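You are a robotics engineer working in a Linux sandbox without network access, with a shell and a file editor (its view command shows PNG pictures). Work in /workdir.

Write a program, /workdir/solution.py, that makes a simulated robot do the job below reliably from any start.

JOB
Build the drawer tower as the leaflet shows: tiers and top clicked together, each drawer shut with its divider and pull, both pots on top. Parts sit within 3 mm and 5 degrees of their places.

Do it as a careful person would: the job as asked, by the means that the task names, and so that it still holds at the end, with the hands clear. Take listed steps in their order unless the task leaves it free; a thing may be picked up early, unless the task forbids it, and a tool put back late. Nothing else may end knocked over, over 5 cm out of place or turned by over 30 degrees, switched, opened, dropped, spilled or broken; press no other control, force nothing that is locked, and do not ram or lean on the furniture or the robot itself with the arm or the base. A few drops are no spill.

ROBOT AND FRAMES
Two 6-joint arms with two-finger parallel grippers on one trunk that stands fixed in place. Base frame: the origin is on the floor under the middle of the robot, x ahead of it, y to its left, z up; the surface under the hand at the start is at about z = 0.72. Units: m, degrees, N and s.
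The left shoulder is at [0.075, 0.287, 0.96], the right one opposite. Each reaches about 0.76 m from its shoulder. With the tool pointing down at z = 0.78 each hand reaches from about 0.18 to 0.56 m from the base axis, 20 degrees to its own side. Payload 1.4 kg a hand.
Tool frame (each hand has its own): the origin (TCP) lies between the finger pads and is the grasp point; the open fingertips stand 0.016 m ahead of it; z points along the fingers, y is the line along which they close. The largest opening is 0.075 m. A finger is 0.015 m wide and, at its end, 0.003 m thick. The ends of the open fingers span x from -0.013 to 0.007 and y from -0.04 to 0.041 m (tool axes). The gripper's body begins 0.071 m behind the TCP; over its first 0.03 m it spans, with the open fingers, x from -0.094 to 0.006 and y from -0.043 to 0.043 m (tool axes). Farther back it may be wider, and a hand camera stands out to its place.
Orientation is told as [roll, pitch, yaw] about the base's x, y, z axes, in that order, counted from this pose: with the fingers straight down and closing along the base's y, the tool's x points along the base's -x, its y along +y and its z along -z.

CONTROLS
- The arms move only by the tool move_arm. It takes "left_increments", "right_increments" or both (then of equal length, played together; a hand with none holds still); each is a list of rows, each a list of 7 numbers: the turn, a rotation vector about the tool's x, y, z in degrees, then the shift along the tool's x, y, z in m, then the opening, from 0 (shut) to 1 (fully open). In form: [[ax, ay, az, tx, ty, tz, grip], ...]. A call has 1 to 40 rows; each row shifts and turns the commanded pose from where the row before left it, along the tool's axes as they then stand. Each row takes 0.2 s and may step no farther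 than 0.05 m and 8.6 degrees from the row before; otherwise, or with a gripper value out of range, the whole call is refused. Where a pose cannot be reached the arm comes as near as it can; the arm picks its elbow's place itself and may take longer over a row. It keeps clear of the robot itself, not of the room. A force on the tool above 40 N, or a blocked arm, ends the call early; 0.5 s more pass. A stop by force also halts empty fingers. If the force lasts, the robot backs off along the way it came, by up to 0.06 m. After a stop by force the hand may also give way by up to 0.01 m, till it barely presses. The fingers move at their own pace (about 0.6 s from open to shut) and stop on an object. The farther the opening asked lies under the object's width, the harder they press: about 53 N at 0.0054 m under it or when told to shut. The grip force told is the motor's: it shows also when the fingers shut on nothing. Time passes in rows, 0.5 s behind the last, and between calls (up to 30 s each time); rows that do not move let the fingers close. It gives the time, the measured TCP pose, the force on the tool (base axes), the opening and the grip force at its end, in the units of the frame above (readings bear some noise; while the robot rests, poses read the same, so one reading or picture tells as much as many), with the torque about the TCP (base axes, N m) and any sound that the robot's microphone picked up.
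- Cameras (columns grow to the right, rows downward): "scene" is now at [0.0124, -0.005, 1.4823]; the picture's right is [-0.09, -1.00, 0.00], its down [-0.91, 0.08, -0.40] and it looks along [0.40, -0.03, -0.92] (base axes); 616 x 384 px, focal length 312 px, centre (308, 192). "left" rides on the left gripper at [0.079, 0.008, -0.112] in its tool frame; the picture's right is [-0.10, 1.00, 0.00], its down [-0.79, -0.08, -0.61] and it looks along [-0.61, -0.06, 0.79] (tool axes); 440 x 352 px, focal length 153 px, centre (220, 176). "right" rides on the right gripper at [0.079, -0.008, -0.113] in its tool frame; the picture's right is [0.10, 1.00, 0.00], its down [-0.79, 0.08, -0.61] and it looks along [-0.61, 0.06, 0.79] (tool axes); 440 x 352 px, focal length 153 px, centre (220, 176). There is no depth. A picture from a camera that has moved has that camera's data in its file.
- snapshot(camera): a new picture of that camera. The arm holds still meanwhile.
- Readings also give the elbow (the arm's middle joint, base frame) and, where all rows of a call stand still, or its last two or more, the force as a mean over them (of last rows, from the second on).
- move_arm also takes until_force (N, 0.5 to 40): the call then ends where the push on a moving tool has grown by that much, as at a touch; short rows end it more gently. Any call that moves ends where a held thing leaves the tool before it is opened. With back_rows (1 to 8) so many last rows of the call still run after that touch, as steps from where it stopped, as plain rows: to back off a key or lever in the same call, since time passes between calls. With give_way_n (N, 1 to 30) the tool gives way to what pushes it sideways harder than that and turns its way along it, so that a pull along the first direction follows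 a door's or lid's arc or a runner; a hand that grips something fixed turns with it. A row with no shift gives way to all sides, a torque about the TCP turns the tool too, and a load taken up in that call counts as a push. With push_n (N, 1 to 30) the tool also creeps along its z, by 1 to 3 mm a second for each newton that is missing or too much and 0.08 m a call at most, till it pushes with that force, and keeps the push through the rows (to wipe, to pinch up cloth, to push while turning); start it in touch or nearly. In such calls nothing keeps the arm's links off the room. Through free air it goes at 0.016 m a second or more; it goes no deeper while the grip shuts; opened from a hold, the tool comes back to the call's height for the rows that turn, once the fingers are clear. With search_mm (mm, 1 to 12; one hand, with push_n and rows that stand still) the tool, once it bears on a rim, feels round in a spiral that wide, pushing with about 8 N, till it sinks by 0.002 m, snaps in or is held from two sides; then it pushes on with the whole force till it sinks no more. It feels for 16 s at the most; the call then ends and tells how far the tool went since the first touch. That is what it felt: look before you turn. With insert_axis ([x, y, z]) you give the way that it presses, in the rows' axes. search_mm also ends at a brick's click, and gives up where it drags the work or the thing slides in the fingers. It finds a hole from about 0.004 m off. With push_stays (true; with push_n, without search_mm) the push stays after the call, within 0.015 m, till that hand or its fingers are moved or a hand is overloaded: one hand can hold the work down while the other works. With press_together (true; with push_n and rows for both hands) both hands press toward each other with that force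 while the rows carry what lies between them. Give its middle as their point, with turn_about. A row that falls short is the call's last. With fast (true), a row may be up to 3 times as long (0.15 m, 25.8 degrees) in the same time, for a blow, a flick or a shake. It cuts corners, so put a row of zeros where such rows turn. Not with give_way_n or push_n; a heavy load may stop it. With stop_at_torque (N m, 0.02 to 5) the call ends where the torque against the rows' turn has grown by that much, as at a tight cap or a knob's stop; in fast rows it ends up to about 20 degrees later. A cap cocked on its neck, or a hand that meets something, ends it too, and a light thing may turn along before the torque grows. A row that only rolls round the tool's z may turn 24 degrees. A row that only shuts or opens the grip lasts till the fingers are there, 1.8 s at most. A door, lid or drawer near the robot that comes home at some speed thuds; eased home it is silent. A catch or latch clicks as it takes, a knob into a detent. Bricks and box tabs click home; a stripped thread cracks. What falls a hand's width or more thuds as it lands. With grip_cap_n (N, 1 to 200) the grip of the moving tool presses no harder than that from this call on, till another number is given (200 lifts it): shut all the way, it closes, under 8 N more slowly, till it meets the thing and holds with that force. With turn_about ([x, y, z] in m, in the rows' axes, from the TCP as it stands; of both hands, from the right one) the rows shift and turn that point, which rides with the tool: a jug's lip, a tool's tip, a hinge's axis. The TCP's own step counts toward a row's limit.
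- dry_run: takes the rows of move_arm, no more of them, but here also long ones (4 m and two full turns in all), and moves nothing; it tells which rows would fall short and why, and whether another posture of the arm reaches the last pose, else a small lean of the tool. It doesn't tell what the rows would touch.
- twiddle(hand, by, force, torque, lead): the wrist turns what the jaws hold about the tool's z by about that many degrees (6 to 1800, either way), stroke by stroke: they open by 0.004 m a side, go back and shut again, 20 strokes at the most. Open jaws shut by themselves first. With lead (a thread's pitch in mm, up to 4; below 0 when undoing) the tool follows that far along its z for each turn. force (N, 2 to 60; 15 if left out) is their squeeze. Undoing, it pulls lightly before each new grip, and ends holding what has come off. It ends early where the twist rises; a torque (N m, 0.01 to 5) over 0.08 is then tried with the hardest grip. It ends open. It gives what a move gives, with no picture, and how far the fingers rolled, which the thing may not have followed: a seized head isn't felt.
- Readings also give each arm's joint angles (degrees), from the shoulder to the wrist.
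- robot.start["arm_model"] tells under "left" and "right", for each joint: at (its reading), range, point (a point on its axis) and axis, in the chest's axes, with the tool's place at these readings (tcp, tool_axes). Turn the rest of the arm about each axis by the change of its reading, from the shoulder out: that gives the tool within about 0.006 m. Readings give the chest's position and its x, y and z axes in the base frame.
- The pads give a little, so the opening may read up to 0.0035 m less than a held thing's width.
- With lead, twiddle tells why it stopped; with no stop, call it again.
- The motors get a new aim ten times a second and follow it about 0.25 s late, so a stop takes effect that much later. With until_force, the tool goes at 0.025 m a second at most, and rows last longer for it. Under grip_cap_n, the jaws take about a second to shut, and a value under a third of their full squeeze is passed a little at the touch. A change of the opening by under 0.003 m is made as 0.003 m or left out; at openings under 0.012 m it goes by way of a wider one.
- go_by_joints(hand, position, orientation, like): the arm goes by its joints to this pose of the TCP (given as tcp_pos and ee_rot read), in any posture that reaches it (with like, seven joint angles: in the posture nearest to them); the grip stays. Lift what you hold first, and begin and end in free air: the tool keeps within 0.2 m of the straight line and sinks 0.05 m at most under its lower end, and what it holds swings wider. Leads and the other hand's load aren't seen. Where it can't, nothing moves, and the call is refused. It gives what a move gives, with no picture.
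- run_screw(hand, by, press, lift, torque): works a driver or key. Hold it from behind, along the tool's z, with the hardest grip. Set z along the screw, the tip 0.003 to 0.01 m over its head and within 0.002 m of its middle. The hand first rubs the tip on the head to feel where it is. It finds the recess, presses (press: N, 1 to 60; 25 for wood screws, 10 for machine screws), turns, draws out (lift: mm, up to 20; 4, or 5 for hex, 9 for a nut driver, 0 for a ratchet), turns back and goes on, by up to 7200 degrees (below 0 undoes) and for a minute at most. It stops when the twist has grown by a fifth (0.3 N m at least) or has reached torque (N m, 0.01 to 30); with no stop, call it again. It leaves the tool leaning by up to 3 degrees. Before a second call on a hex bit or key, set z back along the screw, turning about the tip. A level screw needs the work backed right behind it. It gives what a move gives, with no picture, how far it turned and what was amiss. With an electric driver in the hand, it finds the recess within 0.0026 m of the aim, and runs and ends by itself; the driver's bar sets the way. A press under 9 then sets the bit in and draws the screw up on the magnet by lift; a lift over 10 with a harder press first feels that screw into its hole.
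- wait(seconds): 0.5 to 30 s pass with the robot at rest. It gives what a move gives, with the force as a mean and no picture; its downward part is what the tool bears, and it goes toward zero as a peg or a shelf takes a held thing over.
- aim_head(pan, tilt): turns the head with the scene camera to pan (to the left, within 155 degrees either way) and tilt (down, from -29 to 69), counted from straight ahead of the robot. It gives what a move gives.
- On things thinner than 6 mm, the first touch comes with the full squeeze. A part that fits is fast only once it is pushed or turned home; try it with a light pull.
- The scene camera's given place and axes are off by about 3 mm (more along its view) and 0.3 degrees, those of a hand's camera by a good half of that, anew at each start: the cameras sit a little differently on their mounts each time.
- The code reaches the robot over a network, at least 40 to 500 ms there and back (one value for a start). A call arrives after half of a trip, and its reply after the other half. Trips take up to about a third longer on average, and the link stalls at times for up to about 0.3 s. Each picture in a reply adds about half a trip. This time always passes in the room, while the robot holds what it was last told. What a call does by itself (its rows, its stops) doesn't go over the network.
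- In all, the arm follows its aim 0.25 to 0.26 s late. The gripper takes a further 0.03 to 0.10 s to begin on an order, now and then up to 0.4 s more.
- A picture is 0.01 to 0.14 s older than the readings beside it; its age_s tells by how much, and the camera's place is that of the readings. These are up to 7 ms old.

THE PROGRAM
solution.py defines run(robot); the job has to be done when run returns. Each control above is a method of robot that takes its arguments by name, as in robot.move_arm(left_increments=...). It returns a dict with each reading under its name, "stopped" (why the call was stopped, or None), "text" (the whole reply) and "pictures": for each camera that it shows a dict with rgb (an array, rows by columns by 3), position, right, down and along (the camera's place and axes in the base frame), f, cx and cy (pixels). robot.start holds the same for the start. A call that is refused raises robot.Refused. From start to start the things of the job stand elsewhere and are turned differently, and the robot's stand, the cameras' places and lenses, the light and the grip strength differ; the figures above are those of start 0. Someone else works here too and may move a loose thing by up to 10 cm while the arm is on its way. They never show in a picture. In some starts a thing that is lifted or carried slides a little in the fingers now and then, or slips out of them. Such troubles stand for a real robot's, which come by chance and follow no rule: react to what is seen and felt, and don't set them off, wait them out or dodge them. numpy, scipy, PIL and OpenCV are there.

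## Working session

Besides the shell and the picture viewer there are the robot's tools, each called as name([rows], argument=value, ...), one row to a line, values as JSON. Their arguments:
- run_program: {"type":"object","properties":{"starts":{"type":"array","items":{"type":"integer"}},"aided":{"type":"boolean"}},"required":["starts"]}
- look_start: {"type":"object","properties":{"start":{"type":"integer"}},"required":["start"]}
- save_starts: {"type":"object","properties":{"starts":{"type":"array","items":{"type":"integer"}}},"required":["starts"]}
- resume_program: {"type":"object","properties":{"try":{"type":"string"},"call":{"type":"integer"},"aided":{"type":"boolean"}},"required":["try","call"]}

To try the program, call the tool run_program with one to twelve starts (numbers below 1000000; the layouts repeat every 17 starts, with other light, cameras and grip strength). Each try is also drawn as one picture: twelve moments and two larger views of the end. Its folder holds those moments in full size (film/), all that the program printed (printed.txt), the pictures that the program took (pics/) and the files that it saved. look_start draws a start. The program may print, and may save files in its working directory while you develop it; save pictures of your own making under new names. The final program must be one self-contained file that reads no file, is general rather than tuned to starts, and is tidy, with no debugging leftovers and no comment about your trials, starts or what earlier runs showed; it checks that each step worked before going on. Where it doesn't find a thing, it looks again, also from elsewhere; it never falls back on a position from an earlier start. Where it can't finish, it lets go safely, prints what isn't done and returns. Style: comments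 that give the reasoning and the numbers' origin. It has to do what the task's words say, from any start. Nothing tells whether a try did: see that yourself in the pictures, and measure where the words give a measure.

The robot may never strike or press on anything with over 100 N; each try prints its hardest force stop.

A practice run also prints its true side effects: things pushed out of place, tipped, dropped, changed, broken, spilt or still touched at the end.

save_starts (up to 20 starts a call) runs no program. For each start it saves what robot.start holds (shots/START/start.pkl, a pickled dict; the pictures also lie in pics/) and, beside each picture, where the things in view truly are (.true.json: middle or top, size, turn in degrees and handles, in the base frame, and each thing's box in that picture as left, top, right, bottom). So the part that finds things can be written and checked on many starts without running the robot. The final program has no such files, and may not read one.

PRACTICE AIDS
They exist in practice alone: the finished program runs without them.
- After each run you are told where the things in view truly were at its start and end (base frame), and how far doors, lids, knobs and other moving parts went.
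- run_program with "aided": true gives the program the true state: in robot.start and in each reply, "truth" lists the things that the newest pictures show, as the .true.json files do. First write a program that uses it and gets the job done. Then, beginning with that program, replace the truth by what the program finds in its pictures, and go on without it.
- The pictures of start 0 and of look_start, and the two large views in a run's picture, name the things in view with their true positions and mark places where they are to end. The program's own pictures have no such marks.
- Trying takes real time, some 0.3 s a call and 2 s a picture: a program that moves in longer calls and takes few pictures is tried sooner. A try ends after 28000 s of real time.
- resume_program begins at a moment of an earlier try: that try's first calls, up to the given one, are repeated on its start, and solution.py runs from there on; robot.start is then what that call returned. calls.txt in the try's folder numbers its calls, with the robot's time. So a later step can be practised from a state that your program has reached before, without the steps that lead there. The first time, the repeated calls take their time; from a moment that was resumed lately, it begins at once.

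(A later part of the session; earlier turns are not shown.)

```bash
cd /workdir; cat src/70_handling.py
```

```text
# ---------------------------------------------------------------------------------------------
# Handling: looking, taking and putting down.
# ---------------------------------------------------------------------------------------------

ASTRAY = 0.12  # how far beyond the board a lost part is sought: someone may move it by 10 cm


class Setback(Exception):
    """A step did not go as planned; it is taken up again from what is then seen."""


def angles_for(arm, tool):
    angles, margin = arm.hand.solve([tool])
    if margin[0] < 0:
        raise Setback('out of reach')
    return angles[0]


class Handling:
    def __init__(self, robot):
        self.bench = Bench(robot)
        self.planner = Planner(self.bench)
        self.parked = set()

    def travel(self, arm, angles, opening=None, wary=False):
        """Only one arm is over the board at a time."""
        for other in self.bench.arms:
            if other is not arm:
                self.park(other)
        self.parked.discard(arm)
        arm.bound_for = angles
        self.go(arm, angles, opening, wary)

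    def go(self, arm, angles, opening=None, wary=False):
        """If wary, it looks out before it comes down. Where the robot stops short of its own trunk,
        nothing has been touched, and another way is tried."""
        for _ in range(3):
            arm.regain_step()
            path, barred = self.planner.route(arm, angles), len(arm.hand.barred)
            if path is None:
                raise Setback('there is no free way')
            arm.opening = arm.opening if opening is None else opening
            if wary and len(path) > 1:
                arrived = arm.follow(path[:-1]) and self.look_out(arm) and arm.follow(path[-1:])
            else:
                arrived = arm.follow(path)
            self.check_grip(arm)
            if arrived:
                return
            if len(arm.hand.barred) == barred:
                break
        raise Setback('the arm was stopped on its way')

    def look_out(self, arm):
        """Makes sure that no part tall enough to be hit has left its place."""
        tall = [thing for thing in self.bench.loose() if thing.shape not in (PULL, DIVIDER)]
        for thing in self.bench.moved_things(self.bench.close_view(arm), tall):
            thing.forget()
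            raise Setback(f'the {thing.name} has been moved')
        return True

    def travel_to(self, arm, tool, opening=None, wary=False):
        self.travel(arm, angles_for(arm, tool), opening, wary)

    def park(self, arm):
        """Beside the board and high up, where the arm hides nothing from the head's camera."""
        if arm not in self.parked:
            place = pose((0.25, np.copysign(0.42, arm.chain.points[0, 1]), 1.0), FINGERS_DOWN)
            self.go(arm, arm.hand.solve([place])[0][0])
            self.parked.add(arm)

    def park_both(self):
        for arm in sorted(self.bench.arms, key=lambda arm: -arm.hand.pose[2, 3]):
            self.park(arm)

    def slide(self, arm, *tools, **options):
        path = arm.line(*tools)
        arrived = path is not None and arm.follow(path, **options)
        self.check_grip(arm)
        if not arrived:
            raise Setback('a straight move fell short')

    def settle(self, arm, tool, within, tries=3):
        """Each move ends about 0.6 mm off by chance, and more after a long one, so correct and read again."""
        for _ in range(tries):
            miss = motion_to(tool, arm.hand.pose)
            if np.linalg.norm(miss[:3]) + 0.03 * np.linalg.norm(miss[3:]) < within:
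                break
            self.slide(arm, tool)

    def press(self, arm, angles, force):
        """Presses straight down at the fingertips, which touch at these angles."""
        tip = carry(arm.hand.poses(angles), TIP * Z)
        if not arm.follow([angles], pace=0.008, free=False, extra=[arm.give(angles, force, tip)]):
            raise Setback('the press was stopped')
        arm.in_step &= force < 24  # from about 28 N on, the robot shifts its commanded pose without a word

    def look(self, arm, wanted=()):
        return self.bench.observe(self.bench.close_view(arm), wanted)

    def views_of(self, target, count, distance=0.2, face=None):
        """Takes a hand's camera to unlike places from which it sees a point; yields the arm each time."""
        options = [(cost, arm, angles) for arm in self.bench.arms if not arm.held
                   for cost, angles in self.planner.viewpoints(arm, target, distance, face)]
        return self.visit(options, count)

    def visit(self, options, count):
        visited = []
        while options and len(visited) < count:
            costs = [cost + 0.5 * (arm in self.parked)
                     - 1.5 * min((np.linalg.norm(angles - other) for other in visited), default=0)
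                     for cost, arm, angles in options]
            _, arm, angles = options.pop(int(np.argmin(costs)))
            visited.append(angles)
            self.travel(arm, angles)
            yield arm

    def take_stock(self):
        bench = self.bench
        self.park_both()
        if bench.board is None:
            view = bench.overview()
            bench.find_board(view)
            bench.survey(view, bench.things)
        for arm in bench.arms:
            self.calibrate(arm)
        self.find_missing()
        bench.fixed += [(HOLDER, divider.pose, 'wood') for divider in bench.dividers if divider.found]

    def calibrate(self, arm):
        """Pictures of the big parts from unlike postures tell how the arm's readings are off."""
        marks = self.bench.marks()
        marks.sort(key=lambda thing: np.linalg.norm(thing.pose[:2, 3] - (0.4, arm.chain.points[0, 1] / 2)))
        options = [(cost, arm, angles) for mark in marks[:4]
                   for cost, angles in self.planner.viewpoints(arm, mark.pose[:3, 3], 0.26)]
        good = 0
        for _ in self.visit(options, 6):
            good += bool(self.look(arm))
            if good == 3:
                break

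    def find_missing(self):
        """Looks for the parts whose place is not known: with the head's camera, then with the hands'."""
        bench = self.bench

        def missing():
            return [thing for thing in bench.things if not thing.found]

        if missing():
            self.park_both()
            view = bench.overview()
            # From afar, a fallen part may seem to stand.
            bench.survey(view, [thing for thing in missing() if thing.losses < 2], ASTRAY)
            self.find_fallen(view, missing())
        for x, y in itertools.product((-0.11, 0.09), (-0.3, -0.1, 0.1, 0.3)):
            for arm in self.views_of(carry(bench.board, np.array([x, y, 0])), 1, 0.28) if missing() else ():
                view = bench.close_view(arm)
                bench.observe(view)
                bench.survey(view, missing(), ASTRAY)
                self.find_fallen(view, missing())
        for thing in missing():
            thing.forget()

    def find_fallen(self, view, things):
        """Looks from three sides at the blobs of their colours that a view shows."""
        bench, eye = self.bench, view.frame.pose
        leads = {thing: [bench.perch(view, spot) for spot in bench.seeds(view, thing, ASTRAY)[:2]]
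                 for thing in things if thing.losses > 1}
        for thing, spots in leads.items():
            while spots and not thing.found:
                spot, sightings = spots.pop(0), [(view, eye)]
                for face in (X, Y, Z):
                    for arm in self.views_of(spot, 1, 0.19 + 1.5 * thing.shape.radius, face):
                        close_view = bench.close_view(arm)
                        bench.observe(close_view)
                        sightings.append((close_view, arm.camera.pose))
                if len(sightings) > 2:
                    bench.locate(thing, sightings, spot)

    def check_stock(self):
        for thing in self.bench.moved_things(self.bench.overview(), self.bench.loose()):
            thing.forget()
        self.find_missing()

    def examine(self, arm, thing):
        """Finds a loose part anew in a picture from close by."""
        view = self.bench.close_view(arm)
        seen = self.recognise(view, thing)
        if seen and thing.shape in (POT, CUP) and thing.losses > 1 and self.bench.turn_over_if_closed(view, thing):
            raise Setback(f'the {thing.name} lies the other way round')
        return seen

    def recognise(self, view, thing):
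        bench = self.bench
        if thing.fallen:
            return thing in bench.observe(view, [thing])
        if thing.examined and thing in bench.observe(view, [thing]):
            return True
        if not thing.examined:
            bench.observe(view, besides=[thing])
        score, T = bench.match(view, thing, thing.pose[:3, 3], 0.012)
        in_place = score > 0.7 * FAIR_SCORE and bench.adopt(view, thing, T, 0.3)
        thing.examined = in_place or bool(bench.survey(view, [thing], ASTRAY))
        return thing.examined

    def inspect(self, thing):
        face = thing.pose[:3, 1] if thing.shape is DIVIDER else None
        if not any(self.examine(arm, thing) for arm in self.views_of(carry(thing.pose, thing.shape.middle), 2, face=face)):
            thing.forget()
            raise Setback(f'the {thing.name} is not in its place')

    def take(self, thing, choose):
        """Picks a loose part up, by the move that choose() gives (if any) once the part has been seen closely."""
        if isinstance(thing.carrier, Hand):
            return choose()
        # A pull is too small for the head's camera to tell its turn; the hand that takes a divider sees it edge on.
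        if thing.shape in (PULL, DIVIDER) and not thing.examined and not thing.fallen:
            self.inspect(thing)
        for _ in range(4):
            move = choose()
            if move is None:
                return None
            arm, approach, believed = move.arm, skewed(move.grasp, move.skew), thing.pose
            self.travel_to(arm, short_of(thing, thing.pose @ approach.pose, 0.02), approach.opening, wary=True)
            if not self.examine(arm, thing):
                self.inspect(thing)
                continue
            thing.turn_nearest_to(believed)
            if alongside(thing.pose, believed, 8, 8):
                try:
                    tool = self.grasp(arm, thing, move.grasp, move.skew)
                except Setback:
                    thing.forget(upset=True)
                    raise
                self.slide(arm, lifted(tool, 0.03))
                return move
        raise Setback(f'the {thing.name} was elsewhere each time')

    def grasp(self, arm, thing, grasp, skew):
        """Gets hold of the part. Returns the tool's pose at which it did."""
        approach = skewed(grasp, skew)
        tool = thing.pose @ approach.pose
        self.slide(arm, short_of(thing, tool, 0.005), tool)
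        self.settle(arm, tool, 1.5 * MM)
        if grasp.feel:
            self.slide(arm, tool @ pose(grasp.feel * Z), pace=0.003, free=False)
        error = motion_to(inverse(arm.hand.pose) @ thing.pose @ approach.pose, np.eye(4))
        if skew.any():  # a hard grip would jam the part against the board or in its holder
            arm.grip(0.0, grip_cap_n=6)
            arm.follow(arm.line(lifted(tool, 0.015)) or [], pace=0.005, free=False)
        # The pads give, so the opening may read up to 3.5 mm less than the part's width.
        if not -4.5 * MM < arm.grip(0.0, grip_cap_n=200) - grasp.width < 2 * MM or arm.reading('gripper_width') < 1 * MM:
            arm.grip(approach.opening)
            raise Setback(f'the fingers missed the {thing.name}')
        # The pads square the part up and centre it; within their plane it stays as it stood.
        across = np.abs(grasp.pose[:3, 1])
        thing.put(arm.hand.pose @ moved(np.eye(4), error * (1, 0, 1, 0, 1, 0)) @ inverse(grasp.pose),
                  spread(0.6, 0.6) + spread(4, 4) * np.r_[1 - across, across] * np.linalg.norm(skew), arm.hand,
                  remembered=np.r_[1 - across, across])
        arm.held, arm.grasp = thing, grasp
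        return tool

    def hand_over(self, giver, move):
        thing, (taker, grasp, T, skew) = giver.held, move
        self.travel_to(giver, T @ inverse(thing.local))
        self.watch(giver)
        self.parked.discard(taker)
        taker.bound_for = angles_for(taker, short_of(thing, thing.pose @ grasp.pose, 0.03))
        self.go(taker, taker.bound_for, grasp.opening)
        self.look(taker, [thing])
        self.grasp(taker, thing, grasp, skew)
        self.release(giver)
        self.withdraw(giver, giver.hand.pose @ pose(-0.05 * Z))
        self.park(giver)
        self.watch(taker)

    def release(self, arm):
        arm.grip(arm.grasp.opening)
        arm.held = None

    def watch(self, arm, others=()):
        """Looks at the held part, and at other things. Returns those that the picture bears out."""
        seen = self.look(arm, [arm.held, *others])
        self.check_grip(arm)
        return seen

    def check_grip(self, arm):
        thing = arm.held
        if thing and arm.reading('gripper_width') < arm.grasp.width / 3:
            arm.held = None
            thing.forget(upset=True)
            raise Setback(f'the {thing.name} has slipped out')

    def withdraw(self, arm, tool):
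        """Straight toward a pose, as far as the arm reaches."""
        way = motion_to(tool, arm.hand.pose)
        lines = (arm.line(moved(arm.hand.pose, share * way)) for share in (1, 0.7, 0.45, 0.2))
        arm.follow(next((line for line in lines if line), []), pace=0.02)

    def back_off(self, arm):
        """Up out of whatever the hand has got into."""
        if arm.hand.pose[2, 3] < 0.96:
            self.withdraw(arm, lifted(arm.hand.pose, 0.06))
        arm.regain_step()

    def put_down(self, arm, goal):
        thing = arm.held
        self.travel_to(arm, lifted(goal, 0.025) @ inverse(thing.local), wary=True)
        self.watch(arm)
        tool = goal @ inverse(thing.local)
        self.slide(arm, lifted(tool, 0.006))
        self.slide(arm, lifted(tool, -0.002), free=False)
        self.watch(arm)
        T = thing.pose
        if (thing.shape.outline @ (T - goal)[2, :3] + (T - goal)[2, 3]).max() > 9 * MM:  # half the height of a pull
            raise Setback(f'something has been put where the {thing.name} was to go')
        self.release(arm)
        thing.put(upright(*T[:2, 3], BOARD_TOP, yaw_of(T)), standing(1.5, 1.5), remembered=(1, 1, 0, 0, 0, 1))
        tipped = tilt_of(goal) > DEG  # then it rests on a finger, which is drawn out from under it
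        self.withdraw(arm, arm.hand.pose @ pose(-0.05 * Z) if tipped else above(thing, arm.hand.pose, 0.02))
        if tipped:
            thing.forget(upset=True)
            self.find_missing()
        elif not self.examine(arm, thing):
            self.inspect(thing)
        if thing.fallen or not thing.found:
            raise Setback(f'the {thing.name} does not stand yet')
```

```bash
cd /workdir; cat src/50_bench.py; cat src/25_belief.py
```

```text
# ---------------------------------------------------------------------------------------------
# The bench: what stands where.
# ---------------------------------------------------------------------------------------------

BOARD_HALF = np.array([0.175, 0.45])  # the board measures 35 by 90 cm
FAIR_SCORE, FAIR_SUPPORT = 0.42, 0.62  # below these, a search or a fit has not met the thing itself
GOOD_SUPPORT = 0.7  # a true fit has nearly all its border on edges; the rest allows for shadows and glare
SLIVER = 30  # border points; fewer make a single short edge, which a search would find somewhere in any picture
PAD_PLANE = pose(axes=turn((np.pi / 2, 0, 0)))


def standing(mm, degrees):
    """The deviations of something that stands flat."""
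    return spread((mm, mm, 0.1), (0.05, 0.05, degrees))


def evidence_of(sets):
    return sum(edges.evidence() for edges in sets)


class Bench:
    def __init__(self, robot):
        self.robot, self.belief = robot, Belief()
        self.arms = [Arm(robot, self.belief, side) for side in ('left', 'right')]
        self.head = Frame(self.belief, camera_pose(robot.start['pictures']['scene']), spread((3, 3, 4), 0.3))
        self.tiers = [Thing(self.belief, colour + ' tier', TIER, colour) for colour in ('purple', 'pink', 'teal')]
        self.drawers = [Thing(self.belief, 'drawer', DRAWER, 'grey') for _ in self.tiers]
        self.pulls = [Thing(self.belief, 'pull', PULL, 'yellow') for _ in self.tiers]
        self.dividers = [Thing(self.belief, 'divider', DIVIDER, 'blue') for _ in self.tiers]
        self.tray = Thing(self.belief, 'top tray', TRAY, 'purple')
        self.pot = Thing(self.belief, 'clip pot', POT, 'green')
        self.cup = Thing(self.belief, 'pen cup', CUP, 'orange')
        self.things = [*self.tiers, self.tray, *self.drawers, self.pot, self.cup, *self.dividers, *self.pulls]
        self.belief.set(self.belief.values)
        self.board, self.fixed, self.light = None, [(PLATE, np.eye(4), None)], {}

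    def loose(self):
        return [thing for thing in self.things if thing.found and not thing.carrier and not thing.built]

    def obstacles(self, besides=()):
        return [thing.solid for thing in self.things if thing.found and thing not in besides] + self.fixed

    def view(self, picture, frame):
        """Until the board is found, the middle of the arms' reach is taken to be mostly board."""
        view = View(picture, frame, [solid for arm in self.arms for solid in arm.solids()])
        pixels = np.mgrid[4:view.rgb.shape[1]:8, 4:view.rgb.shape[0]:8].reshape(2, -1).T
        points = view.on_level(pixels, BOARD_TOP)
        if self.board is None:
            pixels = pixels[(np.abs(points[:, :2] - (0.42, 0)) < (0.11, 0.35)).all(1)]
        else:
            pixels = pixels[self.off_board(points) < -0.01]
        free = view.first_hits(pixels, self.obstacles())[1] < 0
        self.light[frame] = view.light_on(pixels[free]) or self.light.get(frame, (np.float32(0), 50))
        view.sort_colours(*self.light[frame])
        return view

    def overview(self):
        return self.view(self.robot.snapshot(camera='scene')['pictures']['scene'], self.head)

    def close_view(self, arm):
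        return self.view(arm.picture(), arm.camera)

    @staticmethod
    def plan_view(view, colour, z):
        """A grid of 4 mm cells over the table at height z, and the share of a colour in each."""
        x, y = np.meshgrid(np.arange(0.08, 0.80, 4 * MM), np.arange(-0.72, 0.72, 4 * MM), indexing='ij')
        points = np.dstack([x, y, np.full_like(x, z)])
        pixels = view.project(points)
        return points, lookup(view.share[colour], pixels) * view.inside(pixels, 0)

    def find_board(self, view):
        """Its far edge and its ends are always in sight; the near edge may lie under the plate."""
        points, share = self.plan_view(view, 'board', BOARD_TOP)
        mask = cv2.morphologyEx((share > 0.5).astype(np.uint8), cv2.MORPH_OPEN, np.ones((3, 3)))
        _, labels, stats, _ = cv2.connectedComponentsWithStats(cv2.morphologyEx(mask, cv2.MORPH_CLOSE, np.ones((5, 5))))
        ahead = np.bincount(labels[np.abs(points[..., 1]) < 0.3], minlength=len(stats))
        cells = points[labels == 1 + ahead[1:].argmax()][:, :2]
        angle = np.radians((cv2.minAreaRect(cells.astype(np.float32))[2] + 45) % 90 - 45)
        R = turn((0, 0, angle))[:2, :2]
        low, high = np.percentile(cells @ R, (0.3, 99.7), axis=0)
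        self.board = upright(*(R @ (high[0] - BOARD_HALF[0], (low[1] + high[1]) / 2)), BOARD_TOP, angle)
        self.fixed.append((LEAFLET, self.board, None))

    def off_board(self, points):
        return (np.abs(carry(inverse(self.board), points)[..., :2]) - BOARD_HALF).max(-1)

    def seeds(self, view, thing, beyond):
        """Spots, up to so far beyond the board, under blobs of the thing's colour that nothing else explains."""
        shape = thing.shape
        points, share = self.plan_view(view, thing.colour, BOARD_TOP + shape.middle[2])
        outside = self.off_board(points)
        share[outside > -0.005] *= 1 - share[(outside > 0.01) & (outside < 0.08)].mean() ** 0.5  # the table may have that colour
        size = max(3, int(0.7 * (shape.high - shape.low)[:2].min() / (4 * MM)) | 1)
        level = cv2.blur(share.astype(np.float32), (size, size))
        chosen = (level > 0.3) & (outside < beyond)
        points, level = points[chosen], level[chosen]
        if len(points):
            solids = self.obstacles([thing])
            depth, owner, _ = view.first_hits(view.project(points), solids)
            explained = np.array([solid is LEAFLET or colour == thing.colour for solid, _, colour in solids] + [False])
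            level[explained[owner] & (depth < np.linalg.norm(points - view.eye, axis=1) + 0.03)] = 0
        spots = []
        while len(points) and level.max() > 0 and len(spots) < 8:
            spots.append(points[level.argmax()])
            level[np.linalg.norm(points - spots[-1], axis=1) < 0.6 * shape.radius + 0.012] = 0
        return spots

    def perch(self, view, spot):
        """Where the line of sight to a spot meets a part, on which the thing seen there must then lie."""
        solids = [thing.solid for thing in self.things if thing.found]
        (depth,), (owner,), _ = view.first_hits(view.project(spot[None]), solids)
        return view.eye + unit(spot - view.eye) * min(np.linalg.norm(spot - view.eye), depth if owner < len(solids) else np.inf)

    def match(self, view, thing, spot, radius):
        """The best score and pose of the thing standing near a spot, turned any way."""
        T = upright(*spot[:2], BOARD_TOP)
        stand_in = SimpleNamespace(shape=thing.shape, colour=thing.colour, pose=T)
        step = np.clip(3 * view.pixel_size(T[:3, 3]) / thing.shape.radius, 3 * DEG, 12 * DEG)
        turns = np.linspace(0, thing.shape.period, int(thing.shape.period / step) + 1, endpoint=False)
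        score, guess = search(view, [stand_in], self.obstacles([thing]), T, radius, turns)
        return score, guess @ T

    def adopt(self, view, thing, T, whole):
        """Fits the thing from pose T, and from the same turned half round, since most parts look much
        alike that way. Keeps the best fit if the picture bears out that share of the whole thing."""
        before, believed, results = self.belief.snapshot(), thing.pose, []
        for half_turns, reach in itertools.product(range(2 if thing.shape.period > np.pi else 1), (3, 6)):
            thing.put(T @ upright(0, 0, 0, half_turns * np.pi), standing(5, 6 if thing.shape.period > DEG else 0.1))
            for edges in fit([view], [thing], self.obstacles, reach):
                fair = min(edges.support(), edges.inner_support()) > FAIR_SUPPORT and edges.border.sum() > 8 \
                    and edges.hits().sum() > whole * len(Edges(view, thing, thing.pose, []))
                as_before = thing.found and alongside(thing.pose, believed, 15, 15)
                results.append((edges.evidence() + as_before * thing.lead, half_turns, fair, self.belief.snapshot()))
            self.belief.restore(before)
        evidence, half_turns, fair, snapshot = max(results, key=first_of, default=(0, 0, False, None))
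        if fair:
            self.belief.restore(snapshot)
            thing.found = True
            thing.lead = evidence - max((result[0] for result in results if result[1] != half_turns), default=evidence)
        return fair

    def survey(self, view, things, beyond=0.02):
        """Looks for these things anywhere in a picture. Returns those that it met."""
        met = []
        for colour in dict.fromkeys(thing.colour for thing in things):
            wanted = [thing for thing in things if thing.colour == colour]
            kinds = {thing.shape: thing for thing in wanted}.values()
            matches = [(*self.match(view, kind, spot, 0.4 * kind.shape.radius + 0.008), kind.shape)
                       for kind in kinds for spot in self.seeds(view, kind, beyond)]
            for score, T, shape in sorted(matches, key=lambda match: -match[0]):
                thing = next((thing for thing in wanted if thing.shape is shape and thing not in met), None)
                if thing and score > FAIR_SCORE and view.inside(view.project(T[:3, 3]), 25) and not self.taken(thing, T, 0.45) \
                        and self.adopt(view, thing, T, 0.65):
                    met.append(thing)
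        return met

    def locate(self, thing, sightings, spot):
        """Finds how a part lies from several views, each with its camera's pose; the first shows it over
        a spot. The cameras have moved on since, so this is worked out in a belief of its own."""
        scratch, shape, others = Belief(), thing.shape, self.obstacles([thing])
        double, views = Thing(scratch, thing.name, shape, thing.colour), [view for view, _ in sightings]
        for view, T in sightings:
            view.frame = Frame(scratch, T, spread(0.7, 0.2))
        scratch.set(scratch.values)
        before, results = scratch.snapshot(), []
        middles = spot + np.linspace(0, 0.08, 1500)[:, None] * unit(views[0].eye - spot)  # it may lie on something
        guesses = tumble([Patch(view, thing.colour, others, self.off_board) for view in views], shape, middles)
        for T in guesses + [self.match(view, thing, spot, 0.4 * shape.radius + 0.008)[1] for view in views[1:]]:
            scratch.restore(before)
            double.put(T, spread(5, 10))
            sets = fit(views, [double], lambda _: others, 6)
            hits, T = np.concatenate([np.zeros(0), *(edges.hits()[edges.border] for edges in sets)]), double.pose
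            if shape in (PULL, DIVIDER) and T[2, 2] < 0:  # these are the same upside down
                T = T @ turned_about(shape.middle, np.array([0, np.pi, 0]))
            stands = tilt_of(T) < 6 * DEG and abs(T[2, 3] - BOARD_TOP) < 4 * MM  # the likeliest way to lie
            if not self.taken(thing, T, 0.15):
                results.append(((1 + 0.1 * stands) * evidence_of(sets), hits.sum() / max(len(hits), 60), stands, T))
        _, support, stands, T = max(results, key=first_of, default=(0, 0, False, None))
        if support > GOOD_SUPPORT:
            if stands:
                thing.put(upright(*T[:2, 3], BOARD_TOP, yaw_of(T)), standing(3, 3))
            else:  # a cup is counted as turned so that its grasps across x are level
                thing.put(T @ upright(0, 0, 0, np.arctan2(T[2, 0], -T[2, 1]) * (shape is CUP)), spread(1.5, 2))
            thing.found, thing.lead = True, 0.0

    def turn_over_if_closed(self, view, pot):
        """From the side a pot looks the same either way up; only its open end shows inner edges.
        Tells whether the view shows it the other way round than it was believed to be."""
        poses, evidence = (pot.pose, pot.pose @ turned_about(pot.shape.middle, np.pi * X)), []
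        for T in poses:
            edges = Edges(view, SimpleNamespace(shape=pot.shape, colour=pot.colour, pose=T), T, self.obstacles([pot]))
            edges.measure(1.5)
            evidence.append(edges.evidence())
        wrong = evidence[1] > evidence[0] + 18  # about half of what an open end's inner edges add
        if wrong:
            pot.put(poses[1], spread(1.5, 2))
        return wrong

    def taken(self, thing, T, share):
        """Whether a part of the same colour is known to be in that place, to within a share of their size."""
        middle = carry(T, thing.shape.middle)
        return any(np.linalg.norm(carry(other.pose, other.shape.middle) - middle)
                   < share * (thing.shape.radius + other.shape.radius)
                   for other in self.things if other.found and other is not thing and other.colour == thing.colour)

    def align(self, view, things):
        """Fits things that are uncertain as one body. Returns the Edges of those that the picture bears out."""
        lead, guesses, sets = things[0], {}, {}
        # A held part can only slide between the pads, a standing one only on the board.
        pivot = lead.carrier.pose @ PAD_PLANE if isinstance(lead.carrier, Hand) else lead.pose
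        doubt = lead.doubt(view.frame)
        shift, twist, pixel = doubt[:3].max(), np.linalg.norm(doubt[3:] * pivot[:3, 2]), view.pixel_size(pivot[:3, 3])
        if shift + twist * lead.shape.radius > 1.5 * pixel:
            steps = min(int(3 * twist * lead.shape.radius / (2 * pixel)), 10)
            turns = np.linspace(-3, 3, 2 * steps + 1) * twist * (steps > 0)
            others = self.obstacles(things[:3])
            guesses = {lead: search(view, things[:3], others, pivot, 3.5 * shift + pixel, turns, 0.06)[1]}
        before = self.belief.snapshot()
        while things:
            sets = {edges.thing: edges for edges in fit([view], things, self.obstacles, 4 if guesses else 3, guesses)}
            weak = sorted((edges.support(), i) for i, edges in enumerate(map(sets.get, things)) if edges)
            if not weak or weak[0][0] > GOOD_SUPPORT:
                break
            self.belief.restore(before)
            things = things[:weak[0][1]] + things[weak[0][1] + 1:]
        if things and (not guesses or sum(edges.border.sum() for edges in sets.values()) >= SLIVER):
            return sets
        self.belief.restore(before)
        return {}

    def track(self, view, things):
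        """Like align; but unless they fit very well, also tries whether they have slipped or been pushed,
        or whether the arm stands farther from its model than it mostly does."""
        before, body = self.belief.snapshot(), things[0].body()
        sets = self.align(view, things)
        if sets and all(edges.hits().mean() > 0.8 for edges in sets.values()):
            return sets
        unmoved = self.belief.snapshot()
        self.belief.restore(before)
        if body.carrier:
            across = np.abs(body.local[1, :3])
            body.loosen(spread((3, 3, 5), 5) * np.r_[1 - across, across])
        else:
            body.loosen(standing(5, 3))
            if view.frame.carrier:
                view.frame.carrier.unsettle()
        shifted = self.align(view, things)
        if evidence_of(shifted.values()) > 1.15 * evidence_of(sets.values()) + 5:
            return shifted
        self.belief.restore(unmoved)
        return sets

    def observe(self, view, wanted=(), besides=()):
        """Fits the big parts near by, which tell where the camera is, and then the wanted things.
        Returns the Edges of those that the picture bears out."""
        def in_sight(thing):
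            middle = carry(thing.pose, thing.shape.middle)
            return view.inside(view.project(middle), 0) and 0 < view.local(middle)[2] and view.pixel_size(middle) < 3.5 * MM

        bodies = {}
        for thing in wanted:
            bodies.setdefault(thing.body(), []).append(thing)
        marks = [thing for thing in self.marks() if in_sight(thing) and thing.body() not in [*bodies, *besides]]
        marks.sort(key=lambda thing: np.linalg.norm(thing.pose[:3, 3] - view.eye))
        sets = self.align(view, marks[:4]) if marks else {}
        for things in bodies.values():
            sets.update(self.track(view, things))
        return sets

    def marks(self):
        """The big parts that stand still and are not covered up, the highest first."""
        covered = [thing.carrier for thing in (*self.tiers, self.tray) if thing.carrier]
        big = [*self.tiers, self.tray, *(drawer for drawer in self.drawers if drawer.carrier not in covered)]
        marks = [thing for thing in big if thing.found and (thing.built or not thing.carrier)]
        return sorted(marks, key=lambda thing: -thing.pose[2, 3] - 0.02 * (thing.shape is not DRAWER))

    def tower(self):
        return [thing for thing in self.marks() if thing.built]

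    def moved_things(self, view, things):
        """Those of the things in whose place the picture shows bare board."""
        moved_away = []
        for thing in things:
            pixels = view.project(carry(thing.pose, (thing.shape.outline + thing.shape.middle / 5) / 1.2))
            owner = view.first_hits(pixels, [thing.solid] + self.obstacles([thing]))[1]
            shown = pixels[(owner == 0) & view.inside(pixels)]
            if len(shown) > 0.5 * len(pixels) and lookup(view.share['board'], shown).mean() > 0.55:
                moved_away.append(thing)
        return moved_away
# ---------------------------------------------------------------------------------------------
# The belief: a Kalman filter over the poses of all parts and the errors of arms and cameras.
# ---------------------------------------------------------------------------------------------

class Belief:
    """One vector with one covariance, so that a picture of one thing corrects all that is tied to it."""

    def __init__(self):
        self.values, self.covariance, self.frames = np.zeros(0), np.zeros((0, 0)), []

    def enrol(self, frame, deviations):
        slot = len(self.values) + np.arange(len(deviations))
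        self.values = np.r_[self.values, np.zeros(len(slot))]
        self.covariance = block_diag(self.covariance, np.diag(deviations ** 2))
        self.frames.append(frame)
        return slot

    def set(self, values):
        self.values = values
        for frame in sorted(self.frames, key=Frame.depth):
            frame.refresh()

    def snapshot(self):
        return self.values, self.covariance.copy(), [(frame.anchor, frame.carrier) for frame in self.frames]

    def restore(self, snapshot):
        values, covariance, anchors = snapshot
        self.covariance = covariance.copy()
        for frame, (anchor, carrier) in zip(self.frames, anchors):
            frame.anchor, frame.carrier = anchor, carrier
        self.set(values)

    def mix(self, slot, rows, noise):
        """The errors in a slot become these combinations of all errors, plus fresh noise."""
        self.covariance[slot] = rows @ self.covariance
        self.covariance[:, slot] = self.covariance @ rows.T
        self.covariance[slot, slot] += noise ** 2


class Frame:
    """An estimated pose that rides on a carrier (None for the base). Its errors are counted along
    and about its own axes; its jacobian tells how it moves with each value of the belief."""

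    def __init__(self, belief, anchor, deviations, carrier=None):
        self.belief, self.anchor, self.carrier = belief, anchor, carrier
        self.slot = belief.enrol(self, deviations)

    def depth(self):
        return self.carrier.depth() + 1 if self.carrier else 0

    def rides_on(self, other):
        return self.carrier is other or (self.carrier is not None and self.carrier.rides_on(other))

    def refresh(self):
        error = self.belief.values[self.slot]
        self.local = self.anchor @ pose(error[:3], turn(error[3:]))
        self.pose = self.carrier.pose @ self.local if self.carrier else self.local
        self.jacobian = self.share_of(self.carrier)
        self.jacobian[:3, self.slot[:3]] = self.jacobian[3:, self.slot[3:]] = self.pose[:3, :3]

    def share_of(self, other):
        if other is None:
            return np.zeros((6, len(self.belief.values)))
        return lever(self.pose[:3, 3] - other.pose[:3, 3]) @ other.jacobian

    def against(self, other):
        """The jacobian of this frame's motion as seen from the other."""
        return self.jacobian - self.share_of(other)

    def put(self, T, deviations, carrier=None, remembered=0.0):
        """Sets the frame at pose T on a carrier. Along the axes marked in remembered, T derives from
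        the estimate so far and inherits its errors."""
        rows = np.kron(np.eye(2), T[:3, :3].T) @ self.against(carrier)
        self.belief.mix(self.slot, rows * (np.ones(6) * remembered)[:, None], deviations)
        self.anchor, self.carrier = inverse(carrier.pose) @ T if carrier else T, carrier
        values = self.belief.values.copy()
        values[self.slot] = 0
        self.belief.set(values)

    def loosen(self, deviations):
        self.belief.covariance[self.slot, self.slot] += deviations ** 2

    def doubt(self, other):
        """The standard deviations of its motion as seen from the other frame, in base axes."""
        rows = self.against(other)
        return np.sqrt(np.einsum('ij,ij->i', rows @ self.belief.covariance, rows))


class Thing(Frame):
    """A part of the kit, or a fixed thing that is only in the way."""

    def __init__(self, belief, name, shape, colour):
        super().__init__(belief, np.eye(4), np.zeros(6))
        self.name, self.shape, self.colour = name, shape, colour
        self.found = self.examined = self.built = self.home = False
        self.lead = 0.0  # the evidence so far that it does not stand turned half round
        self.tries = 0  # at pushing it home
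        self.losses = 0  # how often its place was not known; from the second time on, it may have fallen

    @property
    def solid(self):
        return self.shape, self.pose, self.colour

    @property
    def fallen(self):
        """Whether it is loose and does not stand on the board."""
        return self.found and not self.carrier and (tilt_of(self.pose) > DEG or abs(self.pose[2, 3] - BOARD_TOP) > MM)

    def body(self):
        """The part on which it rests in the end, if it has been built in; else itself."""
        return self.carrier.body() if isinstance(self.carrier, Thing) else self

    def forget(self, upset=False):
        self.found = self.examined = False
        self.losses += 2 if upset else 1
        self.put(self.pose, np.zeros(6))

    def turn_nearest_to(self, T):
        self.put(nearest_alike(self.shape, self.pose, T), np.zeros(6), self.carrier, remembered=1)
```

```bash
cd /workdir; cat dev.py; cat drop2.py; cat drop3.py; cat e3.py; cat so.py
```

```text
"""dev harness: logging robot, checkpoints, overlays"""
import os,sys,glob,traceback
from dv import *
import core
class Log:
    def __init__(s,robot,n=0): s.r=robot; s.n=n; s.start=robot.start; s.Refused=robot.Refused; s.truth=robot.start.get('truth'); s.calls=[]; s.clock=0; s.loud=False; s.npic=0; s.meta=[]
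    def __getattr__(s,name):
        def call(**kw):
            r=getattr(s.r,name)(**kw); s.n+=1
            if name=='snapshot': s.truth=r.get('truth'); s.npic+=1
            if 'clock' in r: s.clock=r['clock']
            s.last=r; s.calls.append((s.n,name,kw,{k:v for k,v in r.items() if k!='pictures'}))
            extra=[l for l in r.get('text','').split('\n') if l and not l.startswith(('left_','right_','clock','chest','head','left joints','right joints'))] if name not in('snapshot','dry_run') else []
            if extra or r.get('stopped'): print('!! [%d t=%.0f %s]'%(s.n,s.clock,name),r.get('stopped'),'|'.join(extra)[:400])
            return r
        return call
NAMES={id(v):k for k,v in vars(core).items() if isinstance(v,(Solid,Joint))}
def save(job,name):
    class P(pickle.Pickler):
        def persistent_id(s,o): return 'robot' if isinstance(o,Log) else 'Setback' if o is job.mishaps else NAMES.get(id(o))
    n=job.bench.robot.n; P(open('ck_%s.pkl'%name,'wb')).dump((n,job)); print('== checkpoint',name,'call',n,'t=%.0f'%job.bench.robot.clock,'real %.0f'%(time.time()-T0))
def load(path,robot=None):
    log=Log(robot) if robot else None
    class U(pickle.Unpickler):
        def persistent_load(s,k): return log if k=='robot' else getattr(core,k)
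    n,job=U(open(path,'rb')).load()
    if log: log.n=n
    job.planner=Planner(job.bench); job.bench.fixed=[(PLATE,np.eye(4),None)]+job.bench.fixed[1:]
    for a in job.bench.arms: a.hand.__dict__.setdefault('barred',[]); a.__dict__.setdefault('snaps',0); a.__dict__.setdefault('shunned',[]); a.__dict__.setdefault('bound_for',a.hand.angles)
    for t in job.bench.things: t.__dict__.setdefault('tries',0); t.__dict__.setdefault('lead',0); t.__dict__.setdefault('losses',0)
    job.mishaps=(Setback,robot.Refused) if robot else (Setback,)
    return job
VERB=[True]; FAILS=[4]; T0=time.time()
def nm(x): return x.name.replace(' ','_')
_observe=Bench.observe
def observe(s,view,wanted=(),besides=()):
    t=time.time(); loc={w:w.local for w in wanted}; sets=_observe(s,view,wanted,besides); r=s.robot
    jump=[(nm(w),(motion_to(w.local,loc[w])/SC).round(1)) for w in wanted if np.abs(motion_to(w.local,loc[w])/SC).max()>2.5]
    if VERB[0]:
        print('  look %d %.1fs'%(r.n,time.time()-t),' '.join('%s:%d/%.2f/%.2f'%(nm(x),e.border.sum(),e.support(),e.hits().mean()) for x,e in sets.items()),*['LOST:'+nm(w) for w in wanted if w not in sets],*['JUMP %s %s'%j for j in jump])
    os.makedirs('ov',exist_ok=True); cv2.imwrite('ov/%04d.jpg'%r.n,overlay(view,list(sets.values())+edges_of(s,view,[w for w in wanted if w not in sets]),2,crop=False,flip=view.frame is not s.head),[1,90])
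    os.makedirs('raw',exist_ok=True); cv2.imwrite('raw/%04d.png'%r.n,view.rgb[:,:,::-1].astype(np.uint8))
    r.meta.append(dict(n=r.n,f=view.f,centre=view.centre,cam=view.frame.pose,light=s.light[view.frame],truth=r.truth,seen=[s.things.index(t) for t in sets],
        things=[(t.pose,t.found,isinstance(t.carrier,Hand)) for t in s.things],hands=[(a.hand.pose,a.reading('gripper_width')) for a in s.arms]))
    return sets
Bench.observe=observe
def rep(arm,tool,tag=''):
    print('  ',tag,'n=%d'%arm.robot.n,'off',(motion_to(arm.hand.pose,tool)/SC).round(1),'F',arm.reading('wrist_force'),'w',arm.reading('gripper_width'))
def truerel(j,thing,carrier,seat):
    tr=j.bench.robot.truth
    if not tr: return ''
    def T(th):
        m=carry(th.pose,th.shape.middle); c=[t for t in tr if KIND.get(t['name']) is th.shape and np.linalg.norm(m-t['centre'])<.025]
        if not c: return None,0
        t=min(c,key=lambda t:np.linalg.norm(m-t['centre'])); return upright(*(np.array(t['centre'])-Z*th.shape.middle[2]),t['yaw']*DEG),t['tilt']
    (A,ta),(B,tb)=T(carrier),T(thing)
    if A is None or B is None: return 'true ?'
    m=motion_to(inverse(A@seat)@B,np.eye(4))/SC; p=thing.shape.period/DEG
    return 'true %s tilt %d'%(np.r_[m[:3],(m[5]+p/2)%p-p/2].round(1),tb)
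def hook(cls,name,after=None,before=None):
    f=getattr(cls,name)
    def g(*a,**k):
        pre=before(*a,**k) if before else None
        r=f(*a,**k)
        if after: after(r,*a,**k)
        return r
    setattr(cls,name,g)
hook(Job,'insert',lambda r,j,arm,c,joint,side,sweep:print(' insert',nm(arm.held),side*sweep,'OK' if r else 'FAILED',(j.offset(arm.held,c,joint.seat)/SC).round(1),truerel(j,arm.held,c,joint.seat)))
hook(Job,'build_in',lambda r,j,t,c,joint:print(' built',nm(t),(j.offset(t,c,joint.seat)/SC).round(1),truerel(j,t,c,joint.seat)),lambda j,t,c,joint:print('STEP',nm(t),t.pose[:2,3],'n=%d'%j.bench.robot.n))
hook(Job,'grasp',lambda r,j,arm,t,g,skew:print(' grasp',nm(t),arm.side,'skew %s'%(skew/DEG)*bool(skew.any()),(g.pose[:3,3]/MM).round(),'x',g.pose[:3,0].round(1),'w %.1f'%(arm.reading('gripper_width')/MM),'n=%d'%j.bench.robot.n))
hook(Job,'put_down',None,lambda j,arm,goal:print(' put_down',nm(arm.held),goal[:2,3]))
hook(Bench,'survey',lambda r,b,v,things,*a:print(' survey n=%d'%b.robot.n,len(things),'wanted; not met:',[nm(t) for t in things if t not in r]))
hook(Bench,'moved_things',lambda r,b,v,th:r and print(' MOVED n=%d'%b.robot.n,'head' if v.frame is b.head else 'hand',[(nm(t),min([np.linalg.norm(carry(t.pose,t.shape.middle)-x['centre']).round(3) for x in b.robot.truth or [] if KIND.get(x['name']) is t.shape],default=None)) for t in r]))
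def main(robot,f,ck=None):
    job=load(ck,robot) if ck else None
    log=job.bench.robot if ck else Log(robot)
    pickle.dump(robot.start,open('start.pkl','wb')); out=sys.stdout; sys.stdout=open('log.txt','w',buffering=1)
    try: f(job or Job(log))
    except Exception: traceback.print_exc(file=sys.stdout); traceback.print_exc(file=out,limit=-1)
    sys.stdout=out
    pickle.dump(log.calls,open('calls.pkl','wb')); pickle.dump(log.meta,open('meta.pkl','wb'))
hook(Job,'shut',lambda r,j,p:print(' shut ok',drawers(j)),lambda j,p:print(' shut',p.pose[2,3].round(3)))
hook(Job,'click',lambda r,j,t:print(' clicked',nm(t)))
def drawers(j): return [('%.1f'%(j.offset(d,d.carrier,DRAWER_JOINT.seat)[1]/MM),truerel(j,d,d.carrier,DRAWER_JOINT.seat)) for d in sorted(j.bench.drawers,key=lambda d:d.pose[2,3]) if d.built]
def _route(r,p,arm,goal):
    if r is None: p.bench.last_goal=(arm.side,goal)
hook(Planner,'route',_route)
def guarded(name):
    f=getattr(Job,name)
    def g(j):
        n=sum(t.built for t in j.bench.things); fresh=j.site is None
        try: r=f(j)
        except j.mishaps as e:
            print('SETBACK n=%d'%j.bench.robot.n,e,[f.name for f in traceback.extract_tb(e.__traceback__) if f.name!='g']); j.bad=True; save(j,'b%d'%j.bench.robot.n); raise
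        j.bad=False
        if fresh and name=='advance': save(j,'stock')
        if sum(t.built for t in j.bench.things)>n: save(j,'s%d'%n)
        return r
    setattr(Job,name,g)
guarded('advance'); guarded('recover')
def whole(j):
    core.PATIENCE=FAILS[0]
    if getattr(j,'bad',False):
        try: j.recover()
        except j.mishaps: pass
    j.work(); j.leave(); print('UNDONE %s'%j.left_undone() if j.left_undone() else 'DONE')
"""dev: the whole job, letting go of parts in mid-carry"""
from dev import *
import drop
from drop import DROP
P={DIVIDER:.7,PULL:.2,POT:.8,CUP:.8,TIER:.25,DRAWER:.25,TRAY:.3}; DONE=set(); SEED=[0]
def _f(r,j,t,goals,waiting=()):
    if goals and id(t) not in DONE and j.bench.tiers[0].built:
        DONE.add(id(t)); DROP['now']=drop.RNG.random()<P[t.shape]
hook(Job,'fetch',_f)
hook(Job,'insert',None,lambda *a:DROP.update(now=False))
def _loc(r,b,t,s,spot):
    tr=[x for x in b.robot.truth or [] if KIND.get(x['name']) is t.shape]; c=carry(t.pose,t.shape.middle) if t.found else spot
    x=min(tr,key=lambda x:np.linalg.norm(c-x['centre']),default=None)
    print(' LOCATE n=%d'%b.robot.n,nm(t),'views',len(s),'found',t.found,'fallen',t.fallen,'tilt %d'%(tilt_of(t.pose)/DEG),*(['true tilt %d z %d err'%(x['tilt'],(x['centre'][2]-BOARD_TOP)/MM),((c-x['centre'])/MM).round()] if x else []))
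hook(Bench,'locate',_loc)
hook(Job,'hand_over',lambda r,j,g,m:print(' HANDED n=%d'%j.bench.robot.n),lambda j,g,m:print(' hand_over n=%d'%j.bench.robot.n,m.goal[:3,3]))
hook(Job,'rescue',lambda r,j,t:print(' RESCUED',nm(t)),lambda j,t:save(j,'r%d'%j.bench.robot.n))
def dropping(j):
    drop.RNG=np.random.default_rng(SEED[0]+int(abs(j.bench.robot.start['right_tcp_pos'][0]*1e4+j.bench.head.pose[0,3]*1e5))); whole(j)
OUT=[]
def _dump(b,t,sightings,spot):
    nmz={id(v):k for k,v in vars(core).items() if isinstance(v,Solid)}
    tr=[x for x in b.robot.truth or [] if KIND.get(x['name']) is t.shape and all(np.linalg.norm(carry(o.pose,o.shape.middle)-x['centre'])>.012 for o in b.things if o.found and o.shape is t.shape)]
    if not tr: return
    OUT.append(dict(name=t.name,shape=nmz[id(t.shape)],colour=t.colour,truth=tr[0],spot=spot,n=b.robot.n,board=b.board,solids=[(nmz[id(s)],T,c) for s,T,c in b.obstacles([t])],
      views=[dict(rgb=v.rgb.astype(np.uint8),f=v.f,centre=v.centre,pose=P,light=v.light,hands=[(('F',1 if s is FINGERS[1] else -1) if s in FINGERS.values() else nmz[id(s)],T) for s,T in v.hands]) for v,P in sightings]))
    pickle.dump(OUT,open('drops.pkl','wb'))
hook(Bench,'locate',None,_dump)
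"""dev: the whole job, letting go of big parts several times"""
from drop2 import *
import drop2,collections
drop2.P=dict.fromkeys(drop2.P,0); COUNT=collections.Counter(); N={TIER:1,DRAWER:1,TRAY:5}
def _g(r,j,t,goals,waiting=()):
    if goals and j.bench.tiers[0].built and COUNT[id(t)]<N.get(t.shape,0): COUNT[id(t)]+=1; DROP['now']=True
hook(Job,'fetch',_g)
from dev import *
j=load('/workdir/runs/059_start16/ck_b80.pkl'); b=j.bench; t=b.tray; P=j.planner
print('site',j.site[:3,3],'tray',t.pose[:3,3],yaw_of(t.pose)/DEG,'blockers',[x.name for x in j.blockers(j.site)],'cut',[x.name for x in j.cut_off()])
w,s=P.ways_to_take(t); print([(a.side,i,round(c,1)) for (a,i),c in w.items()],s)
print('with site',P.ways_to_take(t,[*b.fixed,(SITE,j.site,None)]))
poses,costs=P.free_poses(t,[(SITE,j.site,None)]); print(len(poses),np.unique(poses[:,:2,3].round(2),axis=0))
import cv2,glob,sys
from vw import sheet
# so.py run n1,n2.. [cols] [scale] [x0 y0 x1 y1]
run=glob.glob('/workdir/runs/%03d_*'%int(sys.argv[1]))
run=[r for r in run if '_start' in r]; a=sys.argv
if ':' in a[2]: st,a[2]=a[2].split(':'); run=[r for r in run if r.endswith('start'+st)]
ns=[int(n) for n in a[2].split(',')]; cols=int(a[3]) if len(a)>3 else 2; sc=float(a[4]) if len(a)>4 else .8
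ims=[]
for n in ns:
    im=cv2.imread(run[0]+'/ov/%04d.jpg'%n)
    if len(a)>5: x0,y0,x1,y1=map(int,a[5:9]); im=im[y0:y1,x0:x1]
    im=cv2.resize(im,None,fx=sc,fy=sc,interpolation=cv2.INTER_AREA if sc<1 else cv2.INTER_CUBIC); cv2.putText(im,str(n),(3,14),0,.5,(0,255,255)); ims.append(im)
sheet(ims,cols,'/workdir/v/a.png')
```

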